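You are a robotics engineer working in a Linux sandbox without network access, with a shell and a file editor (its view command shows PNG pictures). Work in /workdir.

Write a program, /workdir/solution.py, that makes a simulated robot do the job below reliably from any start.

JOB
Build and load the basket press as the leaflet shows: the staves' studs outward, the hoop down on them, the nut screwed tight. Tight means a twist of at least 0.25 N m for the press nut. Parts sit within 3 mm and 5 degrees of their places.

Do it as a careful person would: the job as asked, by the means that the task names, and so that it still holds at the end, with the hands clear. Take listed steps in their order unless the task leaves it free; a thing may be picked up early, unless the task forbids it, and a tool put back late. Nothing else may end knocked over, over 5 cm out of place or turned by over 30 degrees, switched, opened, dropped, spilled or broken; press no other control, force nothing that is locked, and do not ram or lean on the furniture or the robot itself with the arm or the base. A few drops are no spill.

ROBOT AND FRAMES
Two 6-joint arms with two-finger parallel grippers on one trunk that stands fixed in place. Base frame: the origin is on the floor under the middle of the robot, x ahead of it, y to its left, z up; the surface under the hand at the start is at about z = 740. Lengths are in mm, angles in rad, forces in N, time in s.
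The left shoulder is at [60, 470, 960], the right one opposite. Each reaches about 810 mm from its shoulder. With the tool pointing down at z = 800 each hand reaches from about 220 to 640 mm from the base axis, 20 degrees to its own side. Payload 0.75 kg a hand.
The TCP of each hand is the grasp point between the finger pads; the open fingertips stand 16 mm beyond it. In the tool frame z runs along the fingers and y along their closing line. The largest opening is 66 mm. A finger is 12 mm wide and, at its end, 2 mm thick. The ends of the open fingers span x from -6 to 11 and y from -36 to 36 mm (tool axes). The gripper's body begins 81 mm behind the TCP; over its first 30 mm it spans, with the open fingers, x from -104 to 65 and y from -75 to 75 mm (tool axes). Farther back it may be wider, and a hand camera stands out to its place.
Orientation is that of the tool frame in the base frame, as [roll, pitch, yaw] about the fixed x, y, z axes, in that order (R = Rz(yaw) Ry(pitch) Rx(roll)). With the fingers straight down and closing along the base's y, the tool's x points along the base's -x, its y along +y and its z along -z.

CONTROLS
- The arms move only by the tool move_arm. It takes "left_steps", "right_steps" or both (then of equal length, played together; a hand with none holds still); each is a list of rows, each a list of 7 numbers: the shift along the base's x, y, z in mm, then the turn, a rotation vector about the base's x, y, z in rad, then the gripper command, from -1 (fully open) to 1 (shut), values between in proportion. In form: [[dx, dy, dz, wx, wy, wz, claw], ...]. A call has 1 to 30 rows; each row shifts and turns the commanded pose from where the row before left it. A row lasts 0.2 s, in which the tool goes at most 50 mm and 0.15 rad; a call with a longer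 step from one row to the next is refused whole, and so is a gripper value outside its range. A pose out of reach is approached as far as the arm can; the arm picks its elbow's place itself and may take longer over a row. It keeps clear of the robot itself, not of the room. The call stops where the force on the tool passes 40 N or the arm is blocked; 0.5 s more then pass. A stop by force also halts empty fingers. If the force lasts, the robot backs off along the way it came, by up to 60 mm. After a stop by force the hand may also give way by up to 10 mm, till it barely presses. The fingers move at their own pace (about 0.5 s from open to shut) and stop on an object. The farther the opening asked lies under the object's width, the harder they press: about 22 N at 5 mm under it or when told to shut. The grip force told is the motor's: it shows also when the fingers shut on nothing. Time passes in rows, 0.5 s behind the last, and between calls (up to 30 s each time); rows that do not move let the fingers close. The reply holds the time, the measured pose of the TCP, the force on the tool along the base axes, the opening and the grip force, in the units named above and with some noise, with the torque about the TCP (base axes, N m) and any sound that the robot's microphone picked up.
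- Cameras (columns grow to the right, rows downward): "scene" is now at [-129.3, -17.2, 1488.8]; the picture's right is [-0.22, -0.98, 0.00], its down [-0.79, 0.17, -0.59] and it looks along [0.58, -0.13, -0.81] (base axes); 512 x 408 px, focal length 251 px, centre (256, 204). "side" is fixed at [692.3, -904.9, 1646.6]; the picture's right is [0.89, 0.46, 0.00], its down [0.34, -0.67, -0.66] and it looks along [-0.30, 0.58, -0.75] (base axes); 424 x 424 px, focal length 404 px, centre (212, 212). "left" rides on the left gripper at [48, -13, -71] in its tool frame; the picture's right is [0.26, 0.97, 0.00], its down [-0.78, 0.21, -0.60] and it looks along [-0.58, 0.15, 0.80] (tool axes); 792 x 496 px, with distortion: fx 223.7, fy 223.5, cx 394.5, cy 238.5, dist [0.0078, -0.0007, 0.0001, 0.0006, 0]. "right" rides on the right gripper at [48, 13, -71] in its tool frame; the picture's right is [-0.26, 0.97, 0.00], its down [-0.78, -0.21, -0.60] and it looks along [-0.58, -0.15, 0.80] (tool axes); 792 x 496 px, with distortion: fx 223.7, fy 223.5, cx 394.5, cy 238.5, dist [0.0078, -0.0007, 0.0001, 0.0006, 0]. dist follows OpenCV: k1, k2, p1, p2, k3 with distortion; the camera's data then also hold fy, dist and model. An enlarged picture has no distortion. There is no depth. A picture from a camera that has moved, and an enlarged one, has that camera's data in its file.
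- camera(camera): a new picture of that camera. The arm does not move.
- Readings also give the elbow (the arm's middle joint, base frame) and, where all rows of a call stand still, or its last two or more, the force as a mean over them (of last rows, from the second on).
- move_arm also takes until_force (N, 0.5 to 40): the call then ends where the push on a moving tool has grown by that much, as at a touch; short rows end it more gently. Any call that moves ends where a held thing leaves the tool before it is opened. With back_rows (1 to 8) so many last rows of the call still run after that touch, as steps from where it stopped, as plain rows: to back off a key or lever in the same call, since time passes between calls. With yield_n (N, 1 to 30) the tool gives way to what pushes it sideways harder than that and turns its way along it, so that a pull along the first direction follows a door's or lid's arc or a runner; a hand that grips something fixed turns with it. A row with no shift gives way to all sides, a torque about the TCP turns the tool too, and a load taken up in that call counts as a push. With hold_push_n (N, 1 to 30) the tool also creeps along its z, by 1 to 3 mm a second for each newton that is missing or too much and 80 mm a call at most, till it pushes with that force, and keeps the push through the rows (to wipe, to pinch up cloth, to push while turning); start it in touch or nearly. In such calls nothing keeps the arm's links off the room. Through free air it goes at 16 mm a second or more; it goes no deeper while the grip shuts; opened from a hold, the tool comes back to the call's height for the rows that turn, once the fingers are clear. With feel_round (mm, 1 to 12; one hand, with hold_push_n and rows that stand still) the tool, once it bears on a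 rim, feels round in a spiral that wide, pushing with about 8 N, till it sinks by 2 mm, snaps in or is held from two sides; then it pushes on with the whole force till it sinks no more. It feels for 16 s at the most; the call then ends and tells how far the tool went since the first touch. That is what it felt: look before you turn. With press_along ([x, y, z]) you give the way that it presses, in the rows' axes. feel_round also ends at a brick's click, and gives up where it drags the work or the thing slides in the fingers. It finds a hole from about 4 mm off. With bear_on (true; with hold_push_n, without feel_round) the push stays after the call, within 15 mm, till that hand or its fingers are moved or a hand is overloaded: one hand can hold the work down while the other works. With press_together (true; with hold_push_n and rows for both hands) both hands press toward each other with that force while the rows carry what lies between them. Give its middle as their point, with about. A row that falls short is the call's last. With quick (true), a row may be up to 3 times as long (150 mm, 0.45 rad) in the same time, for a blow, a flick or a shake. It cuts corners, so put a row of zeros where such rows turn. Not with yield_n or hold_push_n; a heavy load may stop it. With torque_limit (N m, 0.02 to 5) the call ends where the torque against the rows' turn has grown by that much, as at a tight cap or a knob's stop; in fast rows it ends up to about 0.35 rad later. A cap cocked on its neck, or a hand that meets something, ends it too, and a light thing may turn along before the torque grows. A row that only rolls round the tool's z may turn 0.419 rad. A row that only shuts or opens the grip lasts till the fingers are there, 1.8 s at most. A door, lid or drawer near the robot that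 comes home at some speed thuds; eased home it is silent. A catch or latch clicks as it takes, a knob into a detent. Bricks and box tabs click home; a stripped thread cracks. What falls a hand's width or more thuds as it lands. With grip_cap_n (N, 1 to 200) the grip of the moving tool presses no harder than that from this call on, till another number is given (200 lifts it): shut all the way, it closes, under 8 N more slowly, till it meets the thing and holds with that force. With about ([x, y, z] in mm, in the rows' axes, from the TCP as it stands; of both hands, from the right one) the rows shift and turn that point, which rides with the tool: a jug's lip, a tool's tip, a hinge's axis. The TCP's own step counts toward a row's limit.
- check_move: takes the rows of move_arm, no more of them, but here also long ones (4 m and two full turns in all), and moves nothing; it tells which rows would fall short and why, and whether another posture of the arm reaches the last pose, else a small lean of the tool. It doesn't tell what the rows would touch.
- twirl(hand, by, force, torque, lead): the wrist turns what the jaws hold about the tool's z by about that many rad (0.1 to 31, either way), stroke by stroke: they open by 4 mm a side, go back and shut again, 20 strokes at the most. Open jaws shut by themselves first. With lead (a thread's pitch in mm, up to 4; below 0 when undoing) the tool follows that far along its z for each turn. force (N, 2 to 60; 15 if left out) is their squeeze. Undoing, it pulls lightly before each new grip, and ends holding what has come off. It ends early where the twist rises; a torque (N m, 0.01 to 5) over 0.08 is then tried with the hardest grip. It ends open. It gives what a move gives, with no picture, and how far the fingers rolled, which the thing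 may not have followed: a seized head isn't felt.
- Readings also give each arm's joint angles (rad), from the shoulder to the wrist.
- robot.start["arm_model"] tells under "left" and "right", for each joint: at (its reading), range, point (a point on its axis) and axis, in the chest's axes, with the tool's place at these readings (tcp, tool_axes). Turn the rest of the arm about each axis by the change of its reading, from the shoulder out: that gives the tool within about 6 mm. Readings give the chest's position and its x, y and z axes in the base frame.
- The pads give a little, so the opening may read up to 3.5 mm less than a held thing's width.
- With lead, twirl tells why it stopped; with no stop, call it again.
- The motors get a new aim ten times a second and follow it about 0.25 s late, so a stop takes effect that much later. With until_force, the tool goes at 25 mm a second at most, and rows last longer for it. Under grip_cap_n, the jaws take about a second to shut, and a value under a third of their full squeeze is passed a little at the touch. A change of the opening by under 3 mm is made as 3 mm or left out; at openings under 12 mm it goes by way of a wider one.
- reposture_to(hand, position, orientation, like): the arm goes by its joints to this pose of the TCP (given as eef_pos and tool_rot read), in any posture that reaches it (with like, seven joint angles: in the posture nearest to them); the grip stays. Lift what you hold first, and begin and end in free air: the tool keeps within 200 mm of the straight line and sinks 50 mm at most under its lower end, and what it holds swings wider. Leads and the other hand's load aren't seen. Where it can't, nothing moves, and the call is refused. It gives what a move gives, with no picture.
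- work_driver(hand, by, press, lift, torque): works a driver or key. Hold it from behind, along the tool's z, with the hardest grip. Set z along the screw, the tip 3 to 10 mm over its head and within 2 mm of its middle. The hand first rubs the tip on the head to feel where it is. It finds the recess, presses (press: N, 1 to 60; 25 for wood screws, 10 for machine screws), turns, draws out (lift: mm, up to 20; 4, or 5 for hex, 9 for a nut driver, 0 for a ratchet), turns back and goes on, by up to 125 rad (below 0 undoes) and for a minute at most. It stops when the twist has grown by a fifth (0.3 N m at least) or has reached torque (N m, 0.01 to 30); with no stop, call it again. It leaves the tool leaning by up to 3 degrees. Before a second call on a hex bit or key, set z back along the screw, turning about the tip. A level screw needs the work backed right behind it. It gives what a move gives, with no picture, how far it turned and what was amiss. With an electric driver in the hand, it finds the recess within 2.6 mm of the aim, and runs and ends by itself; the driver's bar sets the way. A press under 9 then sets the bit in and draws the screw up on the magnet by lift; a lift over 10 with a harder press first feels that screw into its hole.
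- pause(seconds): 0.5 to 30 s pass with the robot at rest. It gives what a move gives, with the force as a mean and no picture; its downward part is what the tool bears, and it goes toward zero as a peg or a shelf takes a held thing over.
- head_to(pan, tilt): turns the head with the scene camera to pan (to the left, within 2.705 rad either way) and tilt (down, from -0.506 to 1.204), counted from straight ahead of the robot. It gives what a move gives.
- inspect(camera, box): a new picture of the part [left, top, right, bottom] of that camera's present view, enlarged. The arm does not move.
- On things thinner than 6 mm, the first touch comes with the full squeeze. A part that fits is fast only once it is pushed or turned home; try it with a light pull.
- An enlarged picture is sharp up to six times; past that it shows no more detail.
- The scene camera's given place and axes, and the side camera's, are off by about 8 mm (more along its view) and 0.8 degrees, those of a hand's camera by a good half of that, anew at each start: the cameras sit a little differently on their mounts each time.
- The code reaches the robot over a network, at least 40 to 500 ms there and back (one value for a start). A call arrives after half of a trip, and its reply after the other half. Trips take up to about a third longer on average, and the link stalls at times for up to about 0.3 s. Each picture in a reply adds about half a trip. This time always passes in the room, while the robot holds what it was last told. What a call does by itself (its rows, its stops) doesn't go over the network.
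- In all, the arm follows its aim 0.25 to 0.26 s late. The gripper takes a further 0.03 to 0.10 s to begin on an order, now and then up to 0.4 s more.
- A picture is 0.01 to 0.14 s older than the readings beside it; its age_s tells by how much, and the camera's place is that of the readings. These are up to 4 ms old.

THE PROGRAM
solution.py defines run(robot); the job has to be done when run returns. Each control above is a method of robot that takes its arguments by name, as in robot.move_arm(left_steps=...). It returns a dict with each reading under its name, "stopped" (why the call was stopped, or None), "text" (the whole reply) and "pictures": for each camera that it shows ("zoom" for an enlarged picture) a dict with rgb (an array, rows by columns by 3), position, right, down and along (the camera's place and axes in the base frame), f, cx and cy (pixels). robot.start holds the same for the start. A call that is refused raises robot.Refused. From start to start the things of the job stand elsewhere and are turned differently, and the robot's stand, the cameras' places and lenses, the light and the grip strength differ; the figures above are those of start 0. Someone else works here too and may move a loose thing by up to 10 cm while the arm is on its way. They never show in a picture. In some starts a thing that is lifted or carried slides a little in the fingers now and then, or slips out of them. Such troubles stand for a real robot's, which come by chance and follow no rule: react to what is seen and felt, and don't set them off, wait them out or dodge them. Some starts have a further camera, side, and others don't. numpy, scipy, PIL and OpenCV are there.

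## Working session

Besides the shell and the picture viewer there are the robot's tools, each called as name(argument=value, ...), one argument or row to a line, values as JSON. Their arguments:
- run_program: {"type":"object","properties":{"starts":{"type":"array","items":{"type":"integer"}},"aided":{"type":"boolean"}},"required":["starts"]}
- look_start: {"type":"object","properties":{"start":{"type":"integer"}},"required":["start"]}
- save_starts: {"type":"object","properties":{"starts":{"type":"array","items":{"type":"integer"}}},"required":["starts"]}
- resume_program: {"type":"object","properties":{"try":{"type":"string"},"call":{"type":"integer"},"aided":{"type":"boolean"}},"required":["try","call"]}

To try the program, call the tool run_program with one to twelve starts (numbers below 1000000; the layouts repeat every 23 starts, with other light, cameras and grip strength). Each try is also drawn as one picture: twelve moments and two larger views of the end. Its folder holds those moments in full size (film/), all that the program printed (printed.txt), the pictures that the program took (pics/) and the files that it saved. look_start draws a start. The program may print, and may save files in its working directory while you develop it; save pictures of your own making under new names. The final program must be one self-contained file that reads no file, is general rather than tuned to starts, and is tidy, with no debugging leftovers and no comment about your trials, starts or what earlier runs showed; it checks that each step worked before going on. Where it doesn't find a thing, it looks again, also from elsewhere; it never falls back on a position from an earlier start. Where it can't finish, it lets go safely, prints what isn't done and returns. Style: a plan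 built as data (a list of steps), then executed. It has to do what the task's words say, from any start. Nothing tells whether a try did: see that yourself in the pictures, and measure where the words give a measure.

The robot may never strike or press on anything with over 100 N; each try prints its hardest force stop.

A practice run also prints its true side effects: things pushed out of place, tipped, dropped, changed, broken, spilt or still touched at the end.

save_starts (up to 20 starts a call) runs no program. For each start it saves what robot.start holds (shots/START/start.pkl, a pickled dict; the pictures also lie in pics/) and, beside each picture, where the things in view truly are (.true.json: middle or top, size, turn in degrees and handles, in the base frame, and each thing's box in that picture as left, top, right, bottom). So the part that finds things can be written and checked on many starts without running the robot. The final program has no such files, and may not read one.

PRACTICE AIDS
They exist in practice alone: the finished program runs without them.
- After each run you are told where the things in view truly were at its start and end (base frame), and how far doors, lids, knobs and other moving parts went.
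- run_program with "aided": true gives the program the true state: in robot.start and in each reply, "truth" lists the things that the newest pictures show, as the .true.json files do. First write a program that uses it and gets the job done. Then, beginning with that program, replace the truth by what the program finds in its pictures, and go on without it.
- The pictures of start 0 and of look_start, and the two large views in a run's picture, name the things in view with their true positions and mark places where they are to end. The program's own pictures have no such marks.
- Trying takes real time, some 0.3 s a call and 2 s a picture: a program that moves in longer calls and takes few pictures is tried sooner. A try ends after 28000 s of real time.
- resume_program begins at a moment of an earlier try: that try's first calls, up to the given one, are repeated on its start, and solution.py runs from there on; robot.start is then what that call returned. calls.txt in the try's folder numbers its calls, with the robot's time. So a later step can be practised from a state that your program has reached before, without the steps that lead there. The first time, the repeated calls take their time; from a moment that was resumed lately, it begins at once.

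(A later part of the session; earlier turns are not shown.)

```bash
cd /workdir && cat src/7_plan.py src/8_survey.py
```

```text
# ---------------------------------------------------------------- keeping clear, and choosing grasps

Load = namedtuple("Load", "thing grasp held origin")  # held: its pose in the tool frame; origin: the tool's, at first
Move = namedtuple("Move", "cost thing arm grasp swivel goal")
RELAY = 1.3                                        # the cost of setting a part down on its way
SWIVELS = np.array([(0, 0), *product(np.array([-1, 1, -2, 2, -3, 3]) / 4.5, (0, -4, 4))])  # how askew and aside
IN_HAND = np.array([2.5, 1, 2.5, 0.02, 0.05, 0.03])  # how a part may shift and turn between the pads
CARES = [(25, 0.12), (16, 0.05), (10, 0), (4, 0), (0, 0)]  # the room kept on a way, and how it grows from its ends
LIFT = 25                                          # how far a part is lifted before it is carried
LET_GO = 4.5                                       # how far each finger opens to let go


def apart(shape, a, b):
    """How far the farthest corner of a shape moves from one pose to another."""
    return length(carry(a, shape.corners) - carry(b, shape.corners)).max()


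def gaps(middles, radii, obstacles, most=40.0, floor=BENCH):
    """For rows of balls, the least gap to any obstacle (bulk, pose) and to the bench."""
    least = np.minimum(most, (middles[..., 2] - radii).min(1) - floor)
    low, high = (middles - radii[:, None]).min(1), (middles + radii[:, None]).max(1)
    for bulk, where in obstacles:
        corners = carry(where, bulk.corners)
        rows = np.flatnonzero(((low < corners.max(0) + most) & (high > corners.min(0) - most)).all(1))
        if len(rows):
            local = carry(inv(where), middles[rows])
            boxed = np.maximum(bulk.low - local, local - bulk.high).max(2)
            row, ball = np.nonzero(boxed - radii < least[rows, None])
            np.minimum.at(least, rows[row], bulk.distance(local[row, ball]) - radii[ball])
    return least


def clearance(arm, q, opening, obstacles, load=None):
    """How far the hand, forearm and load keep from everything, for rows of readings."""
    middles, radii = arm.balls(q, opening)
    if load:
        points = load.thing.shape.points[::2]
        middles = np.concatenate([middles, carry(arm.tool(q) @ load.held, points)], 1)
        radii = np.r_[radii, np.zeros(len(points))]
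    return gaps(middles, radii, obstacles)


def route(arm, start, goal, opening, obstacles, load, cares=CARES):
    """Readings to pass through on the way to a goal, well above the bench and clear of everything; or None."""
    ends, probes = np.array([start, goal]), [(0, 0, 110), (0, 0, 0), (0, 70, -90)]
    tips = carry(arm.tool(ends), probes)
    room = np.minimum(clearance(arm, ends, opening, obstacles, load), 25)

    @lru_cache(maxsize=None)
    def free(a, b, margin, widening):
        q = np.linspace(a, b, int(np.abs(np.subtract(b, a)).max() / 0.02) + 2)
        away = length(carry(arm.tool(q), probes)[:, None] - tips).max(2)
        need = np.minimum(margin, (room - 2 + widening * away).min(1))
        low = np.minimum(BENCH + 135, (tips[:, 1, 2] - 5 + 0.8 * np.maximum(away - 25, 0)).min(1))
        return (arm.tool(q)[:, 2, 3] > low).all() and all(
            (clearance(arm, q[k::3], opening, obstacles, load) > need[k::3]).all() for k in range(min(3, len(q))))

    def detours(q, *care):
        """Straight ways out from one end, as lists of readings."""
        tool = arm.tool(q)
        inward = unit((arm.shoulder - tool)[:3, 3] * (1, 1, 0))
        steps = [inward * back + (0, 0, up) for up in (45, 90, 140, 200, 260) for back in (0, 30, 70, 120, 200)]
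        steps += [carry(turn("z", k * PI / 2), 25 * inward) + (0, 0, 70) for k in (1, 2, 3)]
        found = arm.solve(pose(at=steps + [-tool[:3, 2] * back for back in (50, 100)]) @ tool)
        return [()] + [(tuple(p),) for p in found[within_reach(found) > -0.03] if free(tuple(q), tuple(p), *care)]

    def effort(stops):
        return length(np.diff(stops, axis=0) * (1, 1.5, 1, 0.4, 0.4, 0.1)).sum() + 0.05 * len(stops)

    for care in cares:
        for middle in ((), (tuple(arm.solve(arm.home)),)):
            ways = [(tuple(start), *a, *middle, *b, tuple(goal))
                    for a, b in product(detours(start, *care), detours(goal, *care))]
            for stops in sorted(ways, key=effort):
                if all(free(a, b, *care) for a, b in zip(stops, stops[1:])):
                    return np.array(stops[1:])
    return None


def delivery(arm, start, load, goal, obstacles, cares=CARES):
    """A route with a load to the first free entry of its goal, or None."""
    kind = load.thing.kind
    for entry in KINDS[kind].entries if in_press(kind, goal) else [(0, 0, LIFT)]:
        q = arm.solve(beside(goal, entry) @ inv(load.held))
        if within_reach(q) > -0.03 and clearance(arm, q[None], load.grasp.width, obstacles, load) > 4:
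            stops = route(arm, start, q, load.grasp.width, obstacles, load, cares)
            if stops is not None:
                return stops
    return None


def backed(tool, mm=48):
    return tool @ shift(z=-mm)


def raised(arm, tool):
    """A tool pose as far over the given one as the arm reaches, up to a hand's width."""
    tools = shift(z=np.array([110, 90, 70, 50, 35, 25])) @ tool
    return tools[np.argmax(np.r_[within_reach(arm.solve(tools[:-1])) > -0.03, True])]


def strain(arm, tools):
    """A cost of tool poses from reach and lean alone; infinite if they cannot be used."""
    q, lifted, back = (arm.solve(t) for t in (tools, shift(z=LIFT) @ tools, backed(tools)))
    spare = np.minimum(np.minimum(within_reach(q), within_reach(lifted)), within_reach(back))
    lean = np.arccos(np.clip(-tools[..., 2, 2], -1, 1))
    cost = 0.6 * lean ** 2 + 4 * np.maximum(0.2 - spare, 0)
    return np.where((spare > 0) & (lean < 1.4) & (np.abs(back - q).max(-1) < 0.9), cost, np.inf)


def way_in(tool):
    return backed(tool, np.array([0, 12, 28, 48]))


def way_down(tool):
    return shift(z=np.array([0, 9, 18, 27])) @ tool


def crowding(arm, tools, opening, obstacles, least):
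    """A cost of how near the hand comes to other things at these poses."""
    middles, radii = arm.balls(arm.solve(tools), opening)
    if (middles[..., 2] - 1.25 * radii).min() < BENCH + min(0.5, 2 * least):
        return np.inf
    gap = gaps(middles, radii, obstacles, 12.0, floor=0).min()
    return 0.08 * (12 - gap) if gap > least else np.inf


@lru_cache(maxsize=None)
def awkwardness(arm, kind):
    """A cost for each grasp of a kind of part: its own, and how unsure the hand camera leaves the part's pose."""
    costs, shape, blank = [], SHAPES[kind], np.zeros((*arm.size[::-1] // 4, 3))
    for grasp in KINDS[kind].grasps:
        view = View(blank, arm.f / 4, arm.centre / 4, grasp.pose @ arm.lens(), fingers(grasp.pose, grasp.width, 3))
        pads = grasp.pose @ shift(*PAD)
        points, _, normals = sight(view, shape, SAME, most=9999)
        lever = levers(view, pads, points, normals) * IN_HAND
        values, axes = np.linalg.eigh(lever.T @ lever + np.eye(6))
        doubts = [apart(shape, SAME, pads @ twist(step) @ inv(pads)) for step in (axes / np.sqrt(values)).T * IN_HAND]
        costs.append(grasp.cost + 0.5 * max(length(doubts) - 1.2, 0))
    return np.array(costs)


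def swivelled(tool, angle, aside=0.0):
    """A tool pose turned about the upright through its pads, and shifted along its closing line."""
    pads = pose(at=(tool @ shift(*PAD))[..., :3, 3])
    return pads @ turn("z", angle) @ inv(pads) @ tool @ shift(y=aside)


def breadth(grasp, angle):
    """How far apart the fingers are when they meet a part askew."""
    return grasp.width / np.cos(angle) + 16 * np.abs(np.tan(angle))


def spread_for(grasp, swivel):
    """The opening with which the fingers close in on a grasp."""
    return min(WIDEST, breadth(grasp, swivel[0]) + 2 * grasp.gap + 16 * abs(swivel[0]))


def taking(arm, thing, obstacles, bound):
    """For each grasp, the cost of taking a thing by it, and by how much the hand has to swivel the thing."""
    grasps, height = KINDS[thing.kind].grasps, thing.corners()[:, 2].min() - BENCH
    where = shift(z=max(0, -height)) @ thing.where
    tools = swivelled(where @ np.array([grasp.pose for grasp in grasps])[:, None], *SWIVELS.T)
    costs = strain(arm, tools) + awkwardness(arm, thing.kind)[:, None] + np.sqrt(np.abs(SWIVELS)) @ (4, 0.05)
    costs += 1.5 * np.array([[arm.tried.count((thing.kind, k))] for k in range(len(grasps))])
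    hemmed, with_it = height > 30, (obstacles + [(thing.shape.bulk, where)], 1)
    costs[:, 1:] += np.inf if hemmed else 0
    least, swivels = np.full(len(grasps), float(bound)), np.zeros((len(grasps), 2))
    for k, j in zip(*np.unravel_index(np.argsort(costs, axis=None), costs.shape)):
        if costs[k, j] < min(least[k], least.min() + 0.8 if j else bound):
            cost = costs[k, j] + crowding(arm, way_in(tools[k, j]), spread_for(grasps[k], SWIVELS[j]),
                                          *(with_it if j else (obstacles, -1 if hemmed else 2)))
            if cost < least[k]:
                least[k], swivels[k] = cost, SWIVELS[j]
    return np.where(least < bound, least, np.inf), swivels


def in_press(kind, where):
    return carry(where, SHAPES[kind].middle)[2] > BENCH + RING


def putting(arm, kind, goals, costs, obstacles, before):
    """For each grasp, the cost of putting a part at the best of the goals, and that goal's number."""
    grasps = KINDS[kind].grasps
    least, chosen = np.full(len(grasps), np.inf), np.zeros(len(grasps), int)
    for k in np.argsort(before):
        if before[k] + costs.min() < least.min() + 1.5:
            totals = strain(arm, goals @ grasps[k].pose) + costs + before[k]
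            if in_press(kind, goals[0]):
                entries = goals[:, None] @ pose(at=KINDS[kind].entries) @ grasps[k].pose
                totals += np.where(within_reach(arm.solve(entries)).max(1) > 0.02, grasps[k].seating, np.inf)
            for j in np.argsort(totals)[:12]:
                if totals[j] < least[k]:
                    tool, width = goals[j] @ grasps[k].pose, grasps[k].width
                    cost = totals[j] + max(crowding(arm, way_in(tool), width + 2 * LET_GO, obstacles, 0),
                                           crowding(arm, way_down(tool), width, obstacles, 0))
                    if cost < least[k]:
                        least[k], chosen[k] = cost, j
    return least, chosen


def best_move(arm, thing, goals, costs, obstacles, bound):
    """The cheapest way under a bound for an arm to take a thing to one of the goals, or None."""
    before, swivels = taking(arm, thing, obstacles, bound - costs.min())
    if in_press(thing.kind, goals[0]):
        before[swivels.any(1) & [grasp.width > 15 for grasp in KINDS[thing.kind].grasps]] = np.inf
    totals, chosen = putting(arm, thing.kind, goals, costs, obstacles, before)
    k = np.argmin(totals)
    return Move(totals[k], thing, arm, k, swivels[k], goals[chosen[k]]) if totals[k] < bound else None


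def rest_of(kind, where):
    """The way of lying on the bench that is nearest to a part's pose."""
    return max(KINDS[kind].rests, key=lambda rest: rest[2, :3] @ where[2, :3])


def resting_places(arm, kind, stage, goals, costs, obstacles, bench):
    """Free places to set a part down in a given way, with the cost of taking it on to one of the goals."""
    shape, grasps, rest = SHAPES[kind], KINDS[kind].grasps, rest_of(kind, stage)
    onward = putting(arm, kind, goals, costs, obstacles, awkwardness(arm, kind)
                     + np.array([0 if (rest @ grasp.pose)[2, 2] < -0.3 else np.inf for grasp in grasps]))[0]
    good = np.argsort(onward)[:8]
    if np.isinf(onward.min()):
        return np.zeros((0, 4, 4)), np.zeros(0)
    spots = prism(np.mgrid[200:700:20, -600:400:20].reshape(2, -1).T, BENCH)
    spots = spots[(bench.distance(spots) < -12) & (gaps(spots[:, None], np.zeros(1), obstacles, 25.0, floor=0) > 20)]
    places = (pose(at=spots)[:, None] @ turn("z", np.arange(12) * PI / 6) @ stage).reshape(-1, 4, 4)
    settled = places @ inv(stage) @ levelled(stage @ inv(rest), 0) @ rest
    totals = (strain(arm, settled[:, None] @ np.array([grasps[k].pose for k in good])) + onward[good]).min(1)
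    places, settled, totals = (values[np.isfinite(totals)] for values in (places, settled, totals))
    points = shape.points[::len(shape.points) // 40]
    room = gaps(carry(settled, points), np.zeros(len(points)), obstacles, 50.0, floor=0)
    return places[room > 14], (totals + RELAY * (1 + (stage is not rest)) + 0.025 * (50 - room))[room > 14]


def viewpoints(arm, target, taken, count):
    """Readings, unlike each other and those taken before, at which the hand camera looks down at a target."""
    rng, chosen = np.random.default_rng(2), []
    spin, lean, roll, distance = rng.uniform((-PI, 0, -PI, 260), (PI, 0.8, PI, 430), (3000, 4)).T
    tools = turn("z", spin) @ turn("y", lean) @ turn("z", roll) @ DOWN
    lens = tools @ arm.lens()
    gaze = lens[:, :3, :3] @ unit(np.array([0, -0.62, 1]))
    tools[:, :3, 3] = target - gaze * distance[:, None] - lens[:, :3, 3]
    q, hand = arm.solve(tools), carry(tools, np.vstack([PALM.corners, (0, 0, 16), (65, 0, -70)]))
    q = q[(within_reach(q) > 0.1) & (gaze[:, 2] < -0.6) & (hand[..., 1] * arm.side > -330).all(1)
          & ((hand[..., 2] > BENCH + SPINDLE + 50) & (hand[..., 0] > 130) & (hand[..., 0] < 600)).all(1)]
    while len(q) and len(chosen) < count:
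        chosen.append(q[np.argmax(length((q[:, None] - [*taken, *chosen]) * (3, 2, 2, 1.5, 1.5, 0.6)).min(1))])
    return sorted(chosen, key=lambda stop: stop[5])


def stroke(arm, nut):
    """Tool poses that turn the nut on by up to half a turn, leaning outward no more than the reach needs."""
    hub, angles = pose(at=carry(nut, (0, 0, 16))), np.linspace(0, PI, 29)
    outward = turn("z", np.arctan2(*(hub - arm.shoulder)[1::-1, 3]))
    best = (0, [])
    for lean, flip in product(np.arange(5) * 0.07, (SAME, HALF_TURN)):
        tools = (hub @ outward @ turn("y", -lean) @ inv(hub @ outward) @ nut @ flip
                 @ turn("z", -angles) @ shift(z=-angles * PITCH / (2 * PI)) @ HUB_GRASP.pose)
        q = arm.solve(tools)
        good = np.minimum(within_reach(q), within_reach(arm.solve(backed(tools, 30)))) > 0.01
        count = np.argmin(np.r_[good & (q[:, 5] >= q[0, 5]), False])
        best = max(best, (count - 30 * lean, tools[:count]), key=lambda option: option[0])
    if len(best[1]) < 8:
        raise Trouble("the nut cannot be turned from here")
    return best[1]


# ---------------------------------------------------------------- what stands where

STOCK = [kind for kind in KINDS for _ in KINDS[kind].seats]
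UNSEEN = Bulk([cuboid(170, 900, -900, 600, BENCH, BENCH + SPINDLE)])  # where things may stand before they are found
SIGHTINGS = [("right", "press", 7), ("right", "rack", 3), ("left", "press", 4), ("left", "rack", 5)]
OUTLOOKS = [("right", 280, -480, 0, 0), ("right", 480, -360, 0.25, 0), ("right", 280, -160, 0, 0),
            ("right", 380, -140, 0, PI), ("right", 520, -200, 0.25, PI),
            ("left", 280, 250, 0, 0), ("left", 480, 160, 0.25, 0), ("left", 420, 180, 0, PI)]


class Survey(Rig):
    """The robot with its knowledge of the bench."""

    def __init__(self, robot):
        super().__init__(robot)
        self.things, self.scenery, self.bench = [], [], None
        self.headings = cycle((PI / 2, -PI / 2, 0.5, -0.5))

    @property
    def press(self):
        return self.calibration.marks["press"]

    def fixtures(self):
        return [(SHAPES[name], where) for name, where in self.calibration.marks.items()] + self.scenery

    def obstacles(self, *without):
        bodies = [thing.body() for thing in self.things if thing not in without] + self.fixtures()
        return [(shape.bulk, where) for shape, where in bodies] + [(DECK, SAME)] + [(UNSEEN, SAME)] * (not self.bench)

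    def assembly(self, *without):
        """The press with the parts that are in it."""
        return [(SHAPES["press"], self.press)] + [thing.body() for thing in self.things
                                                  if thing.seat is not None and thing not in without]

    def screens(self, thing):
        """All that may hide a thing."""
        return [(*body, 0.5) for body in self.assembly(thing)] + [
            (*other.body(), 1.5) for other in self.things if other.seat is None and other is not thing]

    def travel(self, arm, tool, opening=None):
        """Take an arm to a pose through free air, with the other one out of its way."""
        for mover in sorted(self.arms, key=lambda a: a is arm):
            goal = mover.solve(tool if mover is arm else mover.home)
            if np.abs(goal - mover.q).max() > (0.01 if mover is arm else 0.1):
                load = [mover.load.thing] if mover.load else []
                width = opening if mover is arm and opening else mover.width
                stops = route(mover, mover.q, goal, width, self.obstacles(*load), mover.load)
                if stops is None:
                    raise Trouble(f"the {mover.name} arm finds no free way")
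                self.sweep(mover, stops, opening if mover is arm else None)

    def park(self):
        self.travel(self.right, self.right.home)

    def find_fixtures(self):
        """Find the press and the rack with the head camera, which is turned for a second and a third look."""
        self.park()
        for pan in (None, 0.15, -0.3):
            if pan:
                self.robot.head_to(pan=pan, tilt=0.9)
                self.scene.told = camera_pose(self.robot.camera(camera="scene")["pictures"]["scene"])
            evidence = Evidence([self.panorama()], [], -120)
            finds = [evidence.seek(name, 6)[0] for name in ("press", "rack")]
            if min(find.score for find in finds) > 0.3:
                self.calibration.marks = {find.kind: levelled(find.where, BENCH) for find in finds}
                return
        raise Trouble("the press and the rack are not both in sight")

    def sighting(self, camera, mark, spread):
        """Add a look at the press or the rack to the calibration; gives the view in that thing's frame, or None."""
        shape, where = SHAPES[mark], self.calibration.marks[mark]
        view = self.look(camera, carry(where, shape.corners), 1.6 * spread)
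        fit = hunt(view, [(shape, where)], where, (spread,) * 3 + (spread / 300,) * 3)
        if fit.share < 0.4 or fit.count < 100:
            return None
        self.calibration.add(camera, camera.told, view, mark, fit)
        self.calibration.adjust()
        return View(view.rgb, view.f, view.centre, inv(fit.motion @ where) @ view.camera)

    def calibrate(self):
        """Learn where the cameras and hands truly are, from many sides of the press and the rack."""
        for mark in self.calibration.marks:
            self.sighting(self.scene, mark, 8)
        taken, views = {arm: [arm.q] for arm in self.arms}, {"press": [], "rack": []}
        for name, mark, count in SIGHTINGS:
            arm = getattr(self, name)
            target = carry(self.calibration.marks[mark], SHAPES[mark].middle * 0.7)
            for q in viewpoints(arm, target, taken[arm], count):
                self.travel(arm, arm.tool(q))
                view = self.sighting(arm, mark, 18 if len(taken[arm]) < 4 else 8)
                if view:
                    taken[arm].append(q)
                    views[mark].append(view)
        if min(len(stops) for stops in taken.values()) < 6 or np.median(np.abs(self.calibration.residual)) > 1.5:
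            raise Trouble("the cameras do not agree on where the press is")
        self.calibration.marks["press"] = self.press @ facing(views["press"], Thing("press", SAME), [])

    def overviews(self, heading):
        """Wide views from high over the bench with both hand cameras, turned by a heading."""
        views = []
        for name, x, y, lean, yaw in OUTLOOKS:
            arm = getattr(self, name)
            tool = shift(x, y, BENCH + 350) @ turn("y", -lean) @ turn("z", yaw + heading - 0.27 * arm.side) @ DOWN
            if within_reach(arm.solve(tool)) > 0:
                self.travel(arm, tool, 14)
                views.append(self.mosaic(arm, np.zeros(2), 2, 2, 1))
        return views

    def take_stock(self):
        """Find all the parts that are not in the press; while some are missing, look from other sides."""
        seated = [thing for thing in self.things if thing.seat is not None]
        wanted = list(STOCK)
        for thing in seated:
            wanted.remove(thing.kind)
        self.park()
        views = [self.panorama()]
        if not self.scenery:
            leaflet = Evidence(views, self.fixtures(), self.press[1, 3]).leaflet()
            self.scenery = [(SHAPES["leaflet"], leaflet.where)] * int(leaflet.score > 0.3)
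        known = self.fixtures() + [thing.body() for thing in seated]
        hints = [(thing.kind, thing.where) for thing in self.things if thing.seat is None]
        hints += [(kind, self.press @ seat) for kind in wanted[:1] for seat in KINDS[kind].seats if self.bench]
        for again in range(3):
            views = views[:1] + views[1:][-8:] + self.overviews(next(self.headings) if again else 0)
            loose, missing = inventory(views, known, wanted, self.press[1, 3], hints)
            if not missing:
                break
        self.things = seated + loose
        if not self.bench:
            corners = [carry(where, shape.corners) for shape, where in self.fixtures()[:2] + [t.body() for t in loose]]
            self.bench = Bulk([prism(np.vstack(corners)[:, :2], BENCH - 100, BENCH + 100)])
```

```bash
cd /workdir && cat src/9_job.py
```

```text
# ---------------------------------------------------------------- the job

SEATED = (2, 2, 1, 0.015, 0.015, 0.04)             # how a part that was let go may stand from its seat
PROBES = 1.2 * np.array([(0, 0), (0, 0), (-1, 0), (1, 0), (0, 1), (0, -1), (0, 0), (-1, 1), (1, -1), (-1, -1), (1, 1)])
BASKET = Bulk([lathe((78, FLOOR), (78, 168), sides=12)])


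def stages(thing, more):
    """How a part may be set down when it is to get to its seat in so many more moves."""
    kind, now = KINDS[thing.kind], rest_of(thing.kind, thing.where)
    if more == 1:
        return [SAME] + kind.tips * (now is not SAME)
    return [now] + [rest for rest in kind.rests[1:] if rest[2, 2] > now[2, 2] + 0.3]


def holds(arm):
    """Whether the fingers are still kept apart by their load."""
    return arm.load is not None and arm.width > 0.4 * arm.load.grasp.width


class Job(Survey):
    """The steps of building the press."""

    # ------------------------------------------------------------ choosing

    def seat_poses(self, kind, seat):
        return self.press @ KINDS[kind].seats[seat] @ KINDS[kind].twins

    def open_seats(self, kind):
        """The numbers of the empty seats, the one farthest from the right shoulder first."""
        taken = [thing.seat for thing in self.things if thing.kind == kind]
        reach = length((self.press @ KINDS[kind].seats - self.right.shoulder)[:, :2, 3])
        return [k for k in np.argsort(-reach) if k not in taken]

    def choose(self, loose, seat, relays=(0, 1, 2)):
        """Like cheapest, but of the moves for which there is a free way."""
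        for _ in range(8):
            move, more = self.cheapest(loose, seat, relays)
            if not move:
                break
            arm, thing, grasp = move.arm, move.thing, KINDS[move.thing.kind].grasps[move.grasp]
            start = arm.solve(shift(z=LIFT) @ swivelled(thing.where @ grasp.pose, *move.swivel))
            load = Load(thing, grasp, inv(grasp.pose), None)
            if delivery(arm, start, load, move.goal, self.obstacles(thing), CARES[3:4]) is not None:
                break
            arm.tried.append((thing.kind, move.grasp))
        return move, more

    def cheapest(self, loose, seat, relays):
        """The best next move of one of some like parts toward a seat, and how many more it needs after that."""
        best, bound = (None, 0), np.inf
        goals = {thing: (self.seat_poses(thing.kind, seat), np.zeros(len(KINDS[thing.kind].twins))) for thing in loose}
        for more, thing in product(range(3), loose):
            obstacles, tired = self.obstacles(thing), 1.5 * thing.moves * more
            if bound < (RELAY + 0.5 + 3 * (more > 1)) * more + tired or not len(goals[thing][0]):
                continue
            if more:
                found = [resting_places(arm, thing.kind, stage, *goals[thing], obstacles, self.bench)
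                         for arm in self.arms for stage in stages(thing, more)]
                goals[thing] = [np.concatenate(column) for column in zip(*found)]
            places, costs = goals[thing]
            for arm in self.arms if len(places) and more in relays else ():
                move = best_move(arm, thing, places, costs + tired, obstacles, bound)
                if move:
                    best, bound = (move, more), move.cost
        return best

    def shut_off(self, thing):
        """Whether the finished basket would make a thing much harder to take than it is now."""
        now, later = (min(taking(arm, thing, obstacles, 20)[0].min() for arm in self.arms)
                      for obstacles in (self.obstacles(thing), self.obstacles(*self.things) + [(BASKET, self.press)]))
        return later > now + 2

    # ------------------------------------------------------------ looking

    def locate(self, arm, thing):
        """Find a loose thing anew with the hand camera; tells how well its model fits."""
        view, screens = self.look(arm, thing.corners(), 18), self.screens(thing)
        fit = hunt(view, [thing.body()], thing.frame(), (5, 5, 1.5, 0.01, 0.01, 0.06), screens)
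        if fit.share > 0.4:
            thing.where = fit.motion @ thing.where
            thing.where = facing([view.reduced(2)], thing, screens, 15)
        return fit.share

    def in_hand(self, arm, margin=12):
        """Measure how the load sits in the fingers, where it may slide and swing; gives the view if it shows that."""
        thing, grasp, held, _ = arm.load
        if not holds(arm):
            raise Trouble(f"the {thing.kind} has left the fingers")
        thing.where = arm.tool() @ held
        view, screens, pads = self.look(arm, thing.corners(), margin), self.screens(thing), arm.tool() @ shift(*PAD)
        between = inv(grasp.pose @ shift(*PAD))

        def fitted(picture, where, *effort):
            slip = inv(pads) @ where @ inv(between)
            flat = pads @ shift(slip[0, 3], 0, slip[2, 3]) @ turn("y", np.arctan2(slip[0, 2], slip[0, 0])) @ between
            fit = align([picture], [(thing.shape, flat)], pads, IN_HAND, screens, *effort, start=where @ inv(flat))
            return fit._replace(motion=fit.motion @ flat)

        def support(fit):
            return (fit.share - 0.25) * fit.count

        best = fitted(view, thing.where, (16, 8, 4))
        if best.count < 70:
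            return view
        if best.share < 0.52:
            small = view.reduced(3)
            fits = [fitted(small, pads @ turn("y", swing) @ inv(pads) @ shift(z=-slide) @ thing.where, (8, 4), 16)
                    for swing, slide in product(np.arange(-8, 9) * 0.14, (0, 7, 14))]
            other = max((fitted(view, fit.motion, (8, 4)) for fit in sorted(fits, key=support)[-4:]), key=support)
            best = other if other.share > 0.45 and support(other) > 1.25 * support(best) else best
        if best.share < 0.36 or support(best) < 16:
            return None
        thing.where, arm.load = best.motion, arm.load._replace(held=inv(arm.tool()) @ best.motion)
        return view

    def watch(self, arm, margin=12):
        """Like in_hand, where the load has to be seen."""
        view = self.in_hand(arm, margin)
        if not view:
            raise Trouble(f"the {arm.load.thing.kind} is not seen well in the fingers")
        return view

    def gauge(self, arm, seat):
        """Look at the load and the press together; gives the seat as it lies for this arm here."""
        return self.seen_seat(self.watch(arm, 22), arm.load.thing, seat)

    def seen_seat(self, view, thing, seat):
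        """A seat as it lies in a view of the press, with a thing before it."""
        fit = align([view], self.assembly(), seat, (1.5, 1.5, 0.7, 0.004, 0.004, 0.004), [(*thing.body(), 1.5)])
        return fit.motion @ seat if fit.share > 0.3 else seat

    # ------------------------------------------------------------ handling

    def pick(self, move):
        """Take a thing up; tells False if it stands elsewhere than planned for."""
        arm, thing, planned = move.arm, move.thing, move.thing.where
        grasp = KINDS[thing.kind].grasps[move.grasp]
        opening = spread_for(grasp, move.swivel)
        self.travel(arm, backed(swivelled(planned @ grasp.pose, *move.swivel)), opening + 16)
        if self.locate(arm, thing) < 0.4:
            raise Trouble(f"a {thing.kind} is not where it was")
        if apart(thing.shape, planned, thing.where) > 8:
            return False
        tool = swivelled(thing.where @ grasp.pose, *move.swivel)
        self.glide(arm, backed(tool, 26), opening=opening)
        self.settle(arm, backed(tool, 26), PAD, 1.5)
        arm.tried.append((thing.kind, move.grasp))
        if not self.settle(arm, tool, PAD, 1.2, 1.2, step=4) and length((arm.tool() - tool)[:3, 3]) > 4:
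            raise Trouble(f"the fingers do not get round the {thing.kind}")
        self.grip(arm, 0)
        angles = np.linspace(0, move.swivel[0], 9)
        askew = swivelled(thing.where @ grasp.pose, np.interp(arm.width, breadth(grasp, angles), angles))
        grasp = grasp._replace(pose=inv(thing.where) @ askew)
        arm.load = Load(thing, grasp, inv(grasp.pose), tool)
        self.glide(arm, shift(z=LIFT) @ tool)
        self.in_hand(arm)
        return True

    def holding(self, arm, goal, x=0.0, y=0.0, z=0.0):
        """The tool's pose that holds the load at an offset from a goal, if the hand has room at that goal."""
        tool = goal @ inv(arm.load.held)
        if (within_reach(arm.solve(tool)) < -0.06
                or np.isinf(crowding(arm, way_down(tool), arm.width, self.obstacles(arm.load.thing), -1.5))):
            raise Trouble(f"the {arm.load.thing.kind} has shifted too far in the fingers")
        return beside(goal, (x, y, z)) @ inv(arm.load.held)

    def release(self, arm):
        thing, grasp, held, _ = arm.load
        thing.where, arm.load = arm.tool() @ held, None
        self.relax(arm)
        self.grip(arm, grasp.width + 2 * LET_GO)
        self.glide(arm, backed(arm.tool(), 22), step=4)
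        self.glide(arm, backed(arm.tool(), 26), opening=grasp.width + 2 * grasp.gap + 16)

    def set_down(self, arm, goal):
        """Stand the load on the bench."""
        thing = arm.load.thing
        self.watch(arm)
        self.glide(arm, self.holding(arm, goal, 0, 0, 7), step=5)
        goal = shift(*(arm.tool() @ arm.load.held - goal)[:2, 3]) @ goal
        self.glide(arm, self.holding(arm, goal, 0, 0, -3), step=2, free=False)
        self.release(arm)
        rest = rest_of(thing.kind, goal)
        thing.where = levelled(goal @ inv(rest), BENCH) @ rest
        if self.locate(arm, thing) < 0.4:
            raise Trouble(f"the {thing.kind} does not stand where it was set down")

    def deliver(self, arm, goal):
        """Carry the load to just before its goal."""
        self.holding(arm, goal)
        stops = delivery(arm, arm.q, arm.load, goal, self.obstacles(arm.load.thing))
        if stops is None:
            raise Trouble(f"the {arm.load.thing.kind} cannot be brought to its place")
        self.sweep(arm, stops)

    def insert(self, arm, seat):
        """Lower the load into its seat; where it meets a rim or ends up aside, lift it and aim anew."""
        thing = arm.load.thing
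        kind, sole = KINDS[thing.kind], thing.shape.corners[thing.shape.corners[:, 2] < 1]
        levels = [*np.arange(kind.gate - 7, 1, -10), -1.5]
        berth = -kind.berth * unit(carry(inv(seat), self.press[:3, 3])[:2])
        goal, hover = self.gauge(arm, seat), kind.gate + 5
        for probe in PROBES:
            aside = (berth + probe) * (hover > kind.gate)
            self.settle(arm, self.holding(arm, goal, *aside, hover), arm.load.held[:3, 3], kind.slack, step=5)
            for height in [height for height in levels if height < hover]:
                self.glide(arm, self.holding(arm, goal, *aside * (height > 0), height), step=3, free=False)
                goal = self.gauge(arm, seat)
                miss = inv(goal) @ thing.where
                if miss[2, 3] > max(height + 5, 4.5) or carry(miss, sole)[:, 2].max() > max(height, 0) + 8:
                    hover = kind.gate + 5
                    break
            else:
                if length(miss[:2, 3]) < kind.play and abs(miss[1, 0]) < 0.06:
                    return
                hover = 5
            self.glide(arm, shift(z=hover + 3 - miss[2, 3]) @ arm.tool(), step=5, free=False)
            goal = self.gauge(arm, seat)
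        raise Trouble(f"the {thing.kind} does not go into its place")

    def confirm(self, arm, thing, seat):
        """Look at a part that was let go in its seat; tells whether it sits there."""
        view = self.look(arm, thing.corners(), 22)
        goal = self.seen_seat(view, thing, seat)
        fit = align([view], [(thing.shape, goal)], goal @ shift(*thing.shape.middle), SEATED,
                    self.screens(thing), (16, 8, 4))
        if fit.share < 0.3:
            raise Trouble(f"the {thing.kind} is not seen in its place")
        miss = inv(goal) @ fit.motion @ goal
        sits = (length((carry(miss, thing.shape.middle) - thing.shape.middle)[:2]) < KINDS[thing.kind].leeway
                and miss[2, 3] < 3 and length(untwist(miss)[3:]) < 0.06)
        thing.where = seat @ (levelled(miss, 0) if sits else miss)
        return sits

    def carry_out(self, move, seat=None):
        """Take a part to the bench, or to the seat with that number."""
        if self.pick(move):
            self.deliver(move.arm, move.goal)
            if seat is None:
                self.set_down(move.arm, move.goal)
            else:
                self.insert(move.arm, move.goal)
                self.release(move.arm)
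                move.thing.seat = seat if self.confirm(move.arm, move.thing, move.goal) else None
            move.thing.moves += 1
            move.arm.tried.clear()

    def fetch(self):
        """Bring within easy reach what stands far behind the press."""
        for thing in 2 * [thing for thing in self.things if thing.kind != "parcel"]:
            move, _ = self.choose([thing] if self.shut_off(thing) else [], 0, (1, 2))
            if move:
                self.carry_out(move)

    def fill(self, kind, left):
        """Seat parts of a kind till so many seats are left, by way of the bench where one grasp will not do."""
        for _ in range(10):
            seats = self.open_seats(kind)
            if len(seats) <= left:
                return
            loose = [thing for thing in self.things if thing.kind == kind and thing.seat is None]
            astray = [thing for thing in loose if overlap(thing.body(), (thing.shape, self.seat_poses(kind, seats[0])[0]))]
            move, more = self.choose(astray or loose, seats[0])
            if not move:
                raise Trouble(f"no {kind} can be reached")
            self.carry_out(move, None if more else seats[0])
        raise Trouble(f"a {kind} does not get to its place")

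    def tighten(self):
        """Screw the nut down by half turns till it bears on the blocks with the twist asked for."""
        arm, nut = self.right, next(thing for thing in self.things if thing.kind == "nut")
        opening, idle = HUB_GRASP.width + 2 * HUB_GRASP.gap, [0.1]
        for _ in range(40):
            self.travel(arm, backed(stroke(arm, nut.where)[0], 30), opening)
            if self.locate(arm, nut) < 0.3:
                raise Trouble("the nut is not on the spindle")
            local = inv(self.press) @ nut.where
            nut.where = self.press @ levelled(local, local[2, 3])
            tools = stroke(arm, nut.where)
            self.travel(arm, backed(tools[0], 30), opening)
            self.settle(arm, tools[0], PAD, 1.5, 1.5, step=4)
            self.grip(arm, 0)
            if abs(arm.width - HUB_GRASP.width) > 4:
                raise Trouble("the fingers have missed the nut's hub")
            before, goal = arm.q[5], np.median(idle) + TIGHT
            aims = arm.solve(shift(z=-2.5) @ tools) - arm.lag.at(arm.q, 0)
            if self.play(arm, [*aims[1:], aims[-1]], torque_limit=0.3):
                for _ in range(45):
                    if arm.torque < goal and arm.aim[5] < JOINT_HIGH[5]:
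                        self.play(arm, [arm.aim + (0, 0, 0, 0, 0, 0.015)] * 2)
            else:
                idle.append(min(arm.torque, 0.3))
            twist_felt, turned = arm.torque, arm.q[5] - before
            self.relax(arm)
            self.grip(arm, opening)
            self.glide(arm, backed(arm.tool(), 30), step=5)
            nut.where = nut.where @ turn("z", -turned) @ shift(z=-turned * PITCH / (2 * PI))
            if twist_felt >= goal:
                if local[2, 3] > NUT_HOME + 4:
                    raise Trouble("the nut has seized above the blocks")
                return
        raise Trouble("the nut does not draw tight")

    # ------------------------------------------------------------ after trouble

    def let_go(self):
        """Put what a hand still holds back where it was taken; open the hand and draw it back."""
        for arm in self.arms:
            if holds(arm) and length((arm.tool() - arm.load.origin)[:2, 3]) > 12:
                self.glide(arm, raised(arm, arm.tool()), step=5, free=False)
                self.travel(arm, raised(arm, arm.load.origin))
            if holds(arm):
                self.lower(arm, arm.load.origin)
            if arm.load or arm.tool()[2, 3] < BENCH + SPINDLE + 30:
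                arm.load = None
                self.relax(arm)
                self.grip(arm, max(arm.opening, arm.width + 2 * LET_GO))
                self.glide(arm, backed(arm.tool(), 35), step=5, free=False)

    def attempt(self, action, arguments):
        """Carry out a step; after trouble, free the hands, look anew and try again. Tells if it is done."""
        for tries in range(TRIES):
            try:
                if tries:
                    self.let_go()
                    if self.bench:
                        self.take_stock()
                getattr(self, action)(*arguments)
                return True
            except (Trouble, self.robot.Refused) as trouble:
                print(f"Trouble: {trouble}")
        return False

    def withdraw(self):
        for action in (self.let_go, self.let_go, self.park):
            try:
                action()
            except (Trouble, self.robot.Refused) as trouble:
                print(f"Trouble: {trouble}")


def seating(words, kind):
    """A step for each seat of a kind of part."""
    return [(words, "fill", kind, left) for left in reversed(range(len(KINDS[kind].seats)))]


TRIES = 5
PLAN = [
    ("find the press", "find_fixtures"),
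    ("calibrate the cameras and arms", "calibrate"),
    ("find the parts", "take_stock"),
    ("fetch the parts from behind the press", "fetch"),
    *seating("load the parcels", "parcel"),
    *seating("stand the staves in their slots, studs outward", "stave"),
    *seating("lower the hoop onto the studs", "hoop"),
    *seating("lay in the half boards", "board"),
    *seating("lay on the blocks", "block"),
    *seating("set the nut on the spindle", "nut"),
    ("screw the nut tight", "tighten"),
]


def run(robot):
    job = Job(robot)
    for number, (_, action, *arguments) in enumerate(PLAN):
        if not job.attempt(action, arguments):
            print("Not done:", "; ".join(dict.fromkeys(step[0] for step in PLAN[number:])))
            break
    else:
        print("The press is built and the nut is tight.")
    job.withdraw()
```

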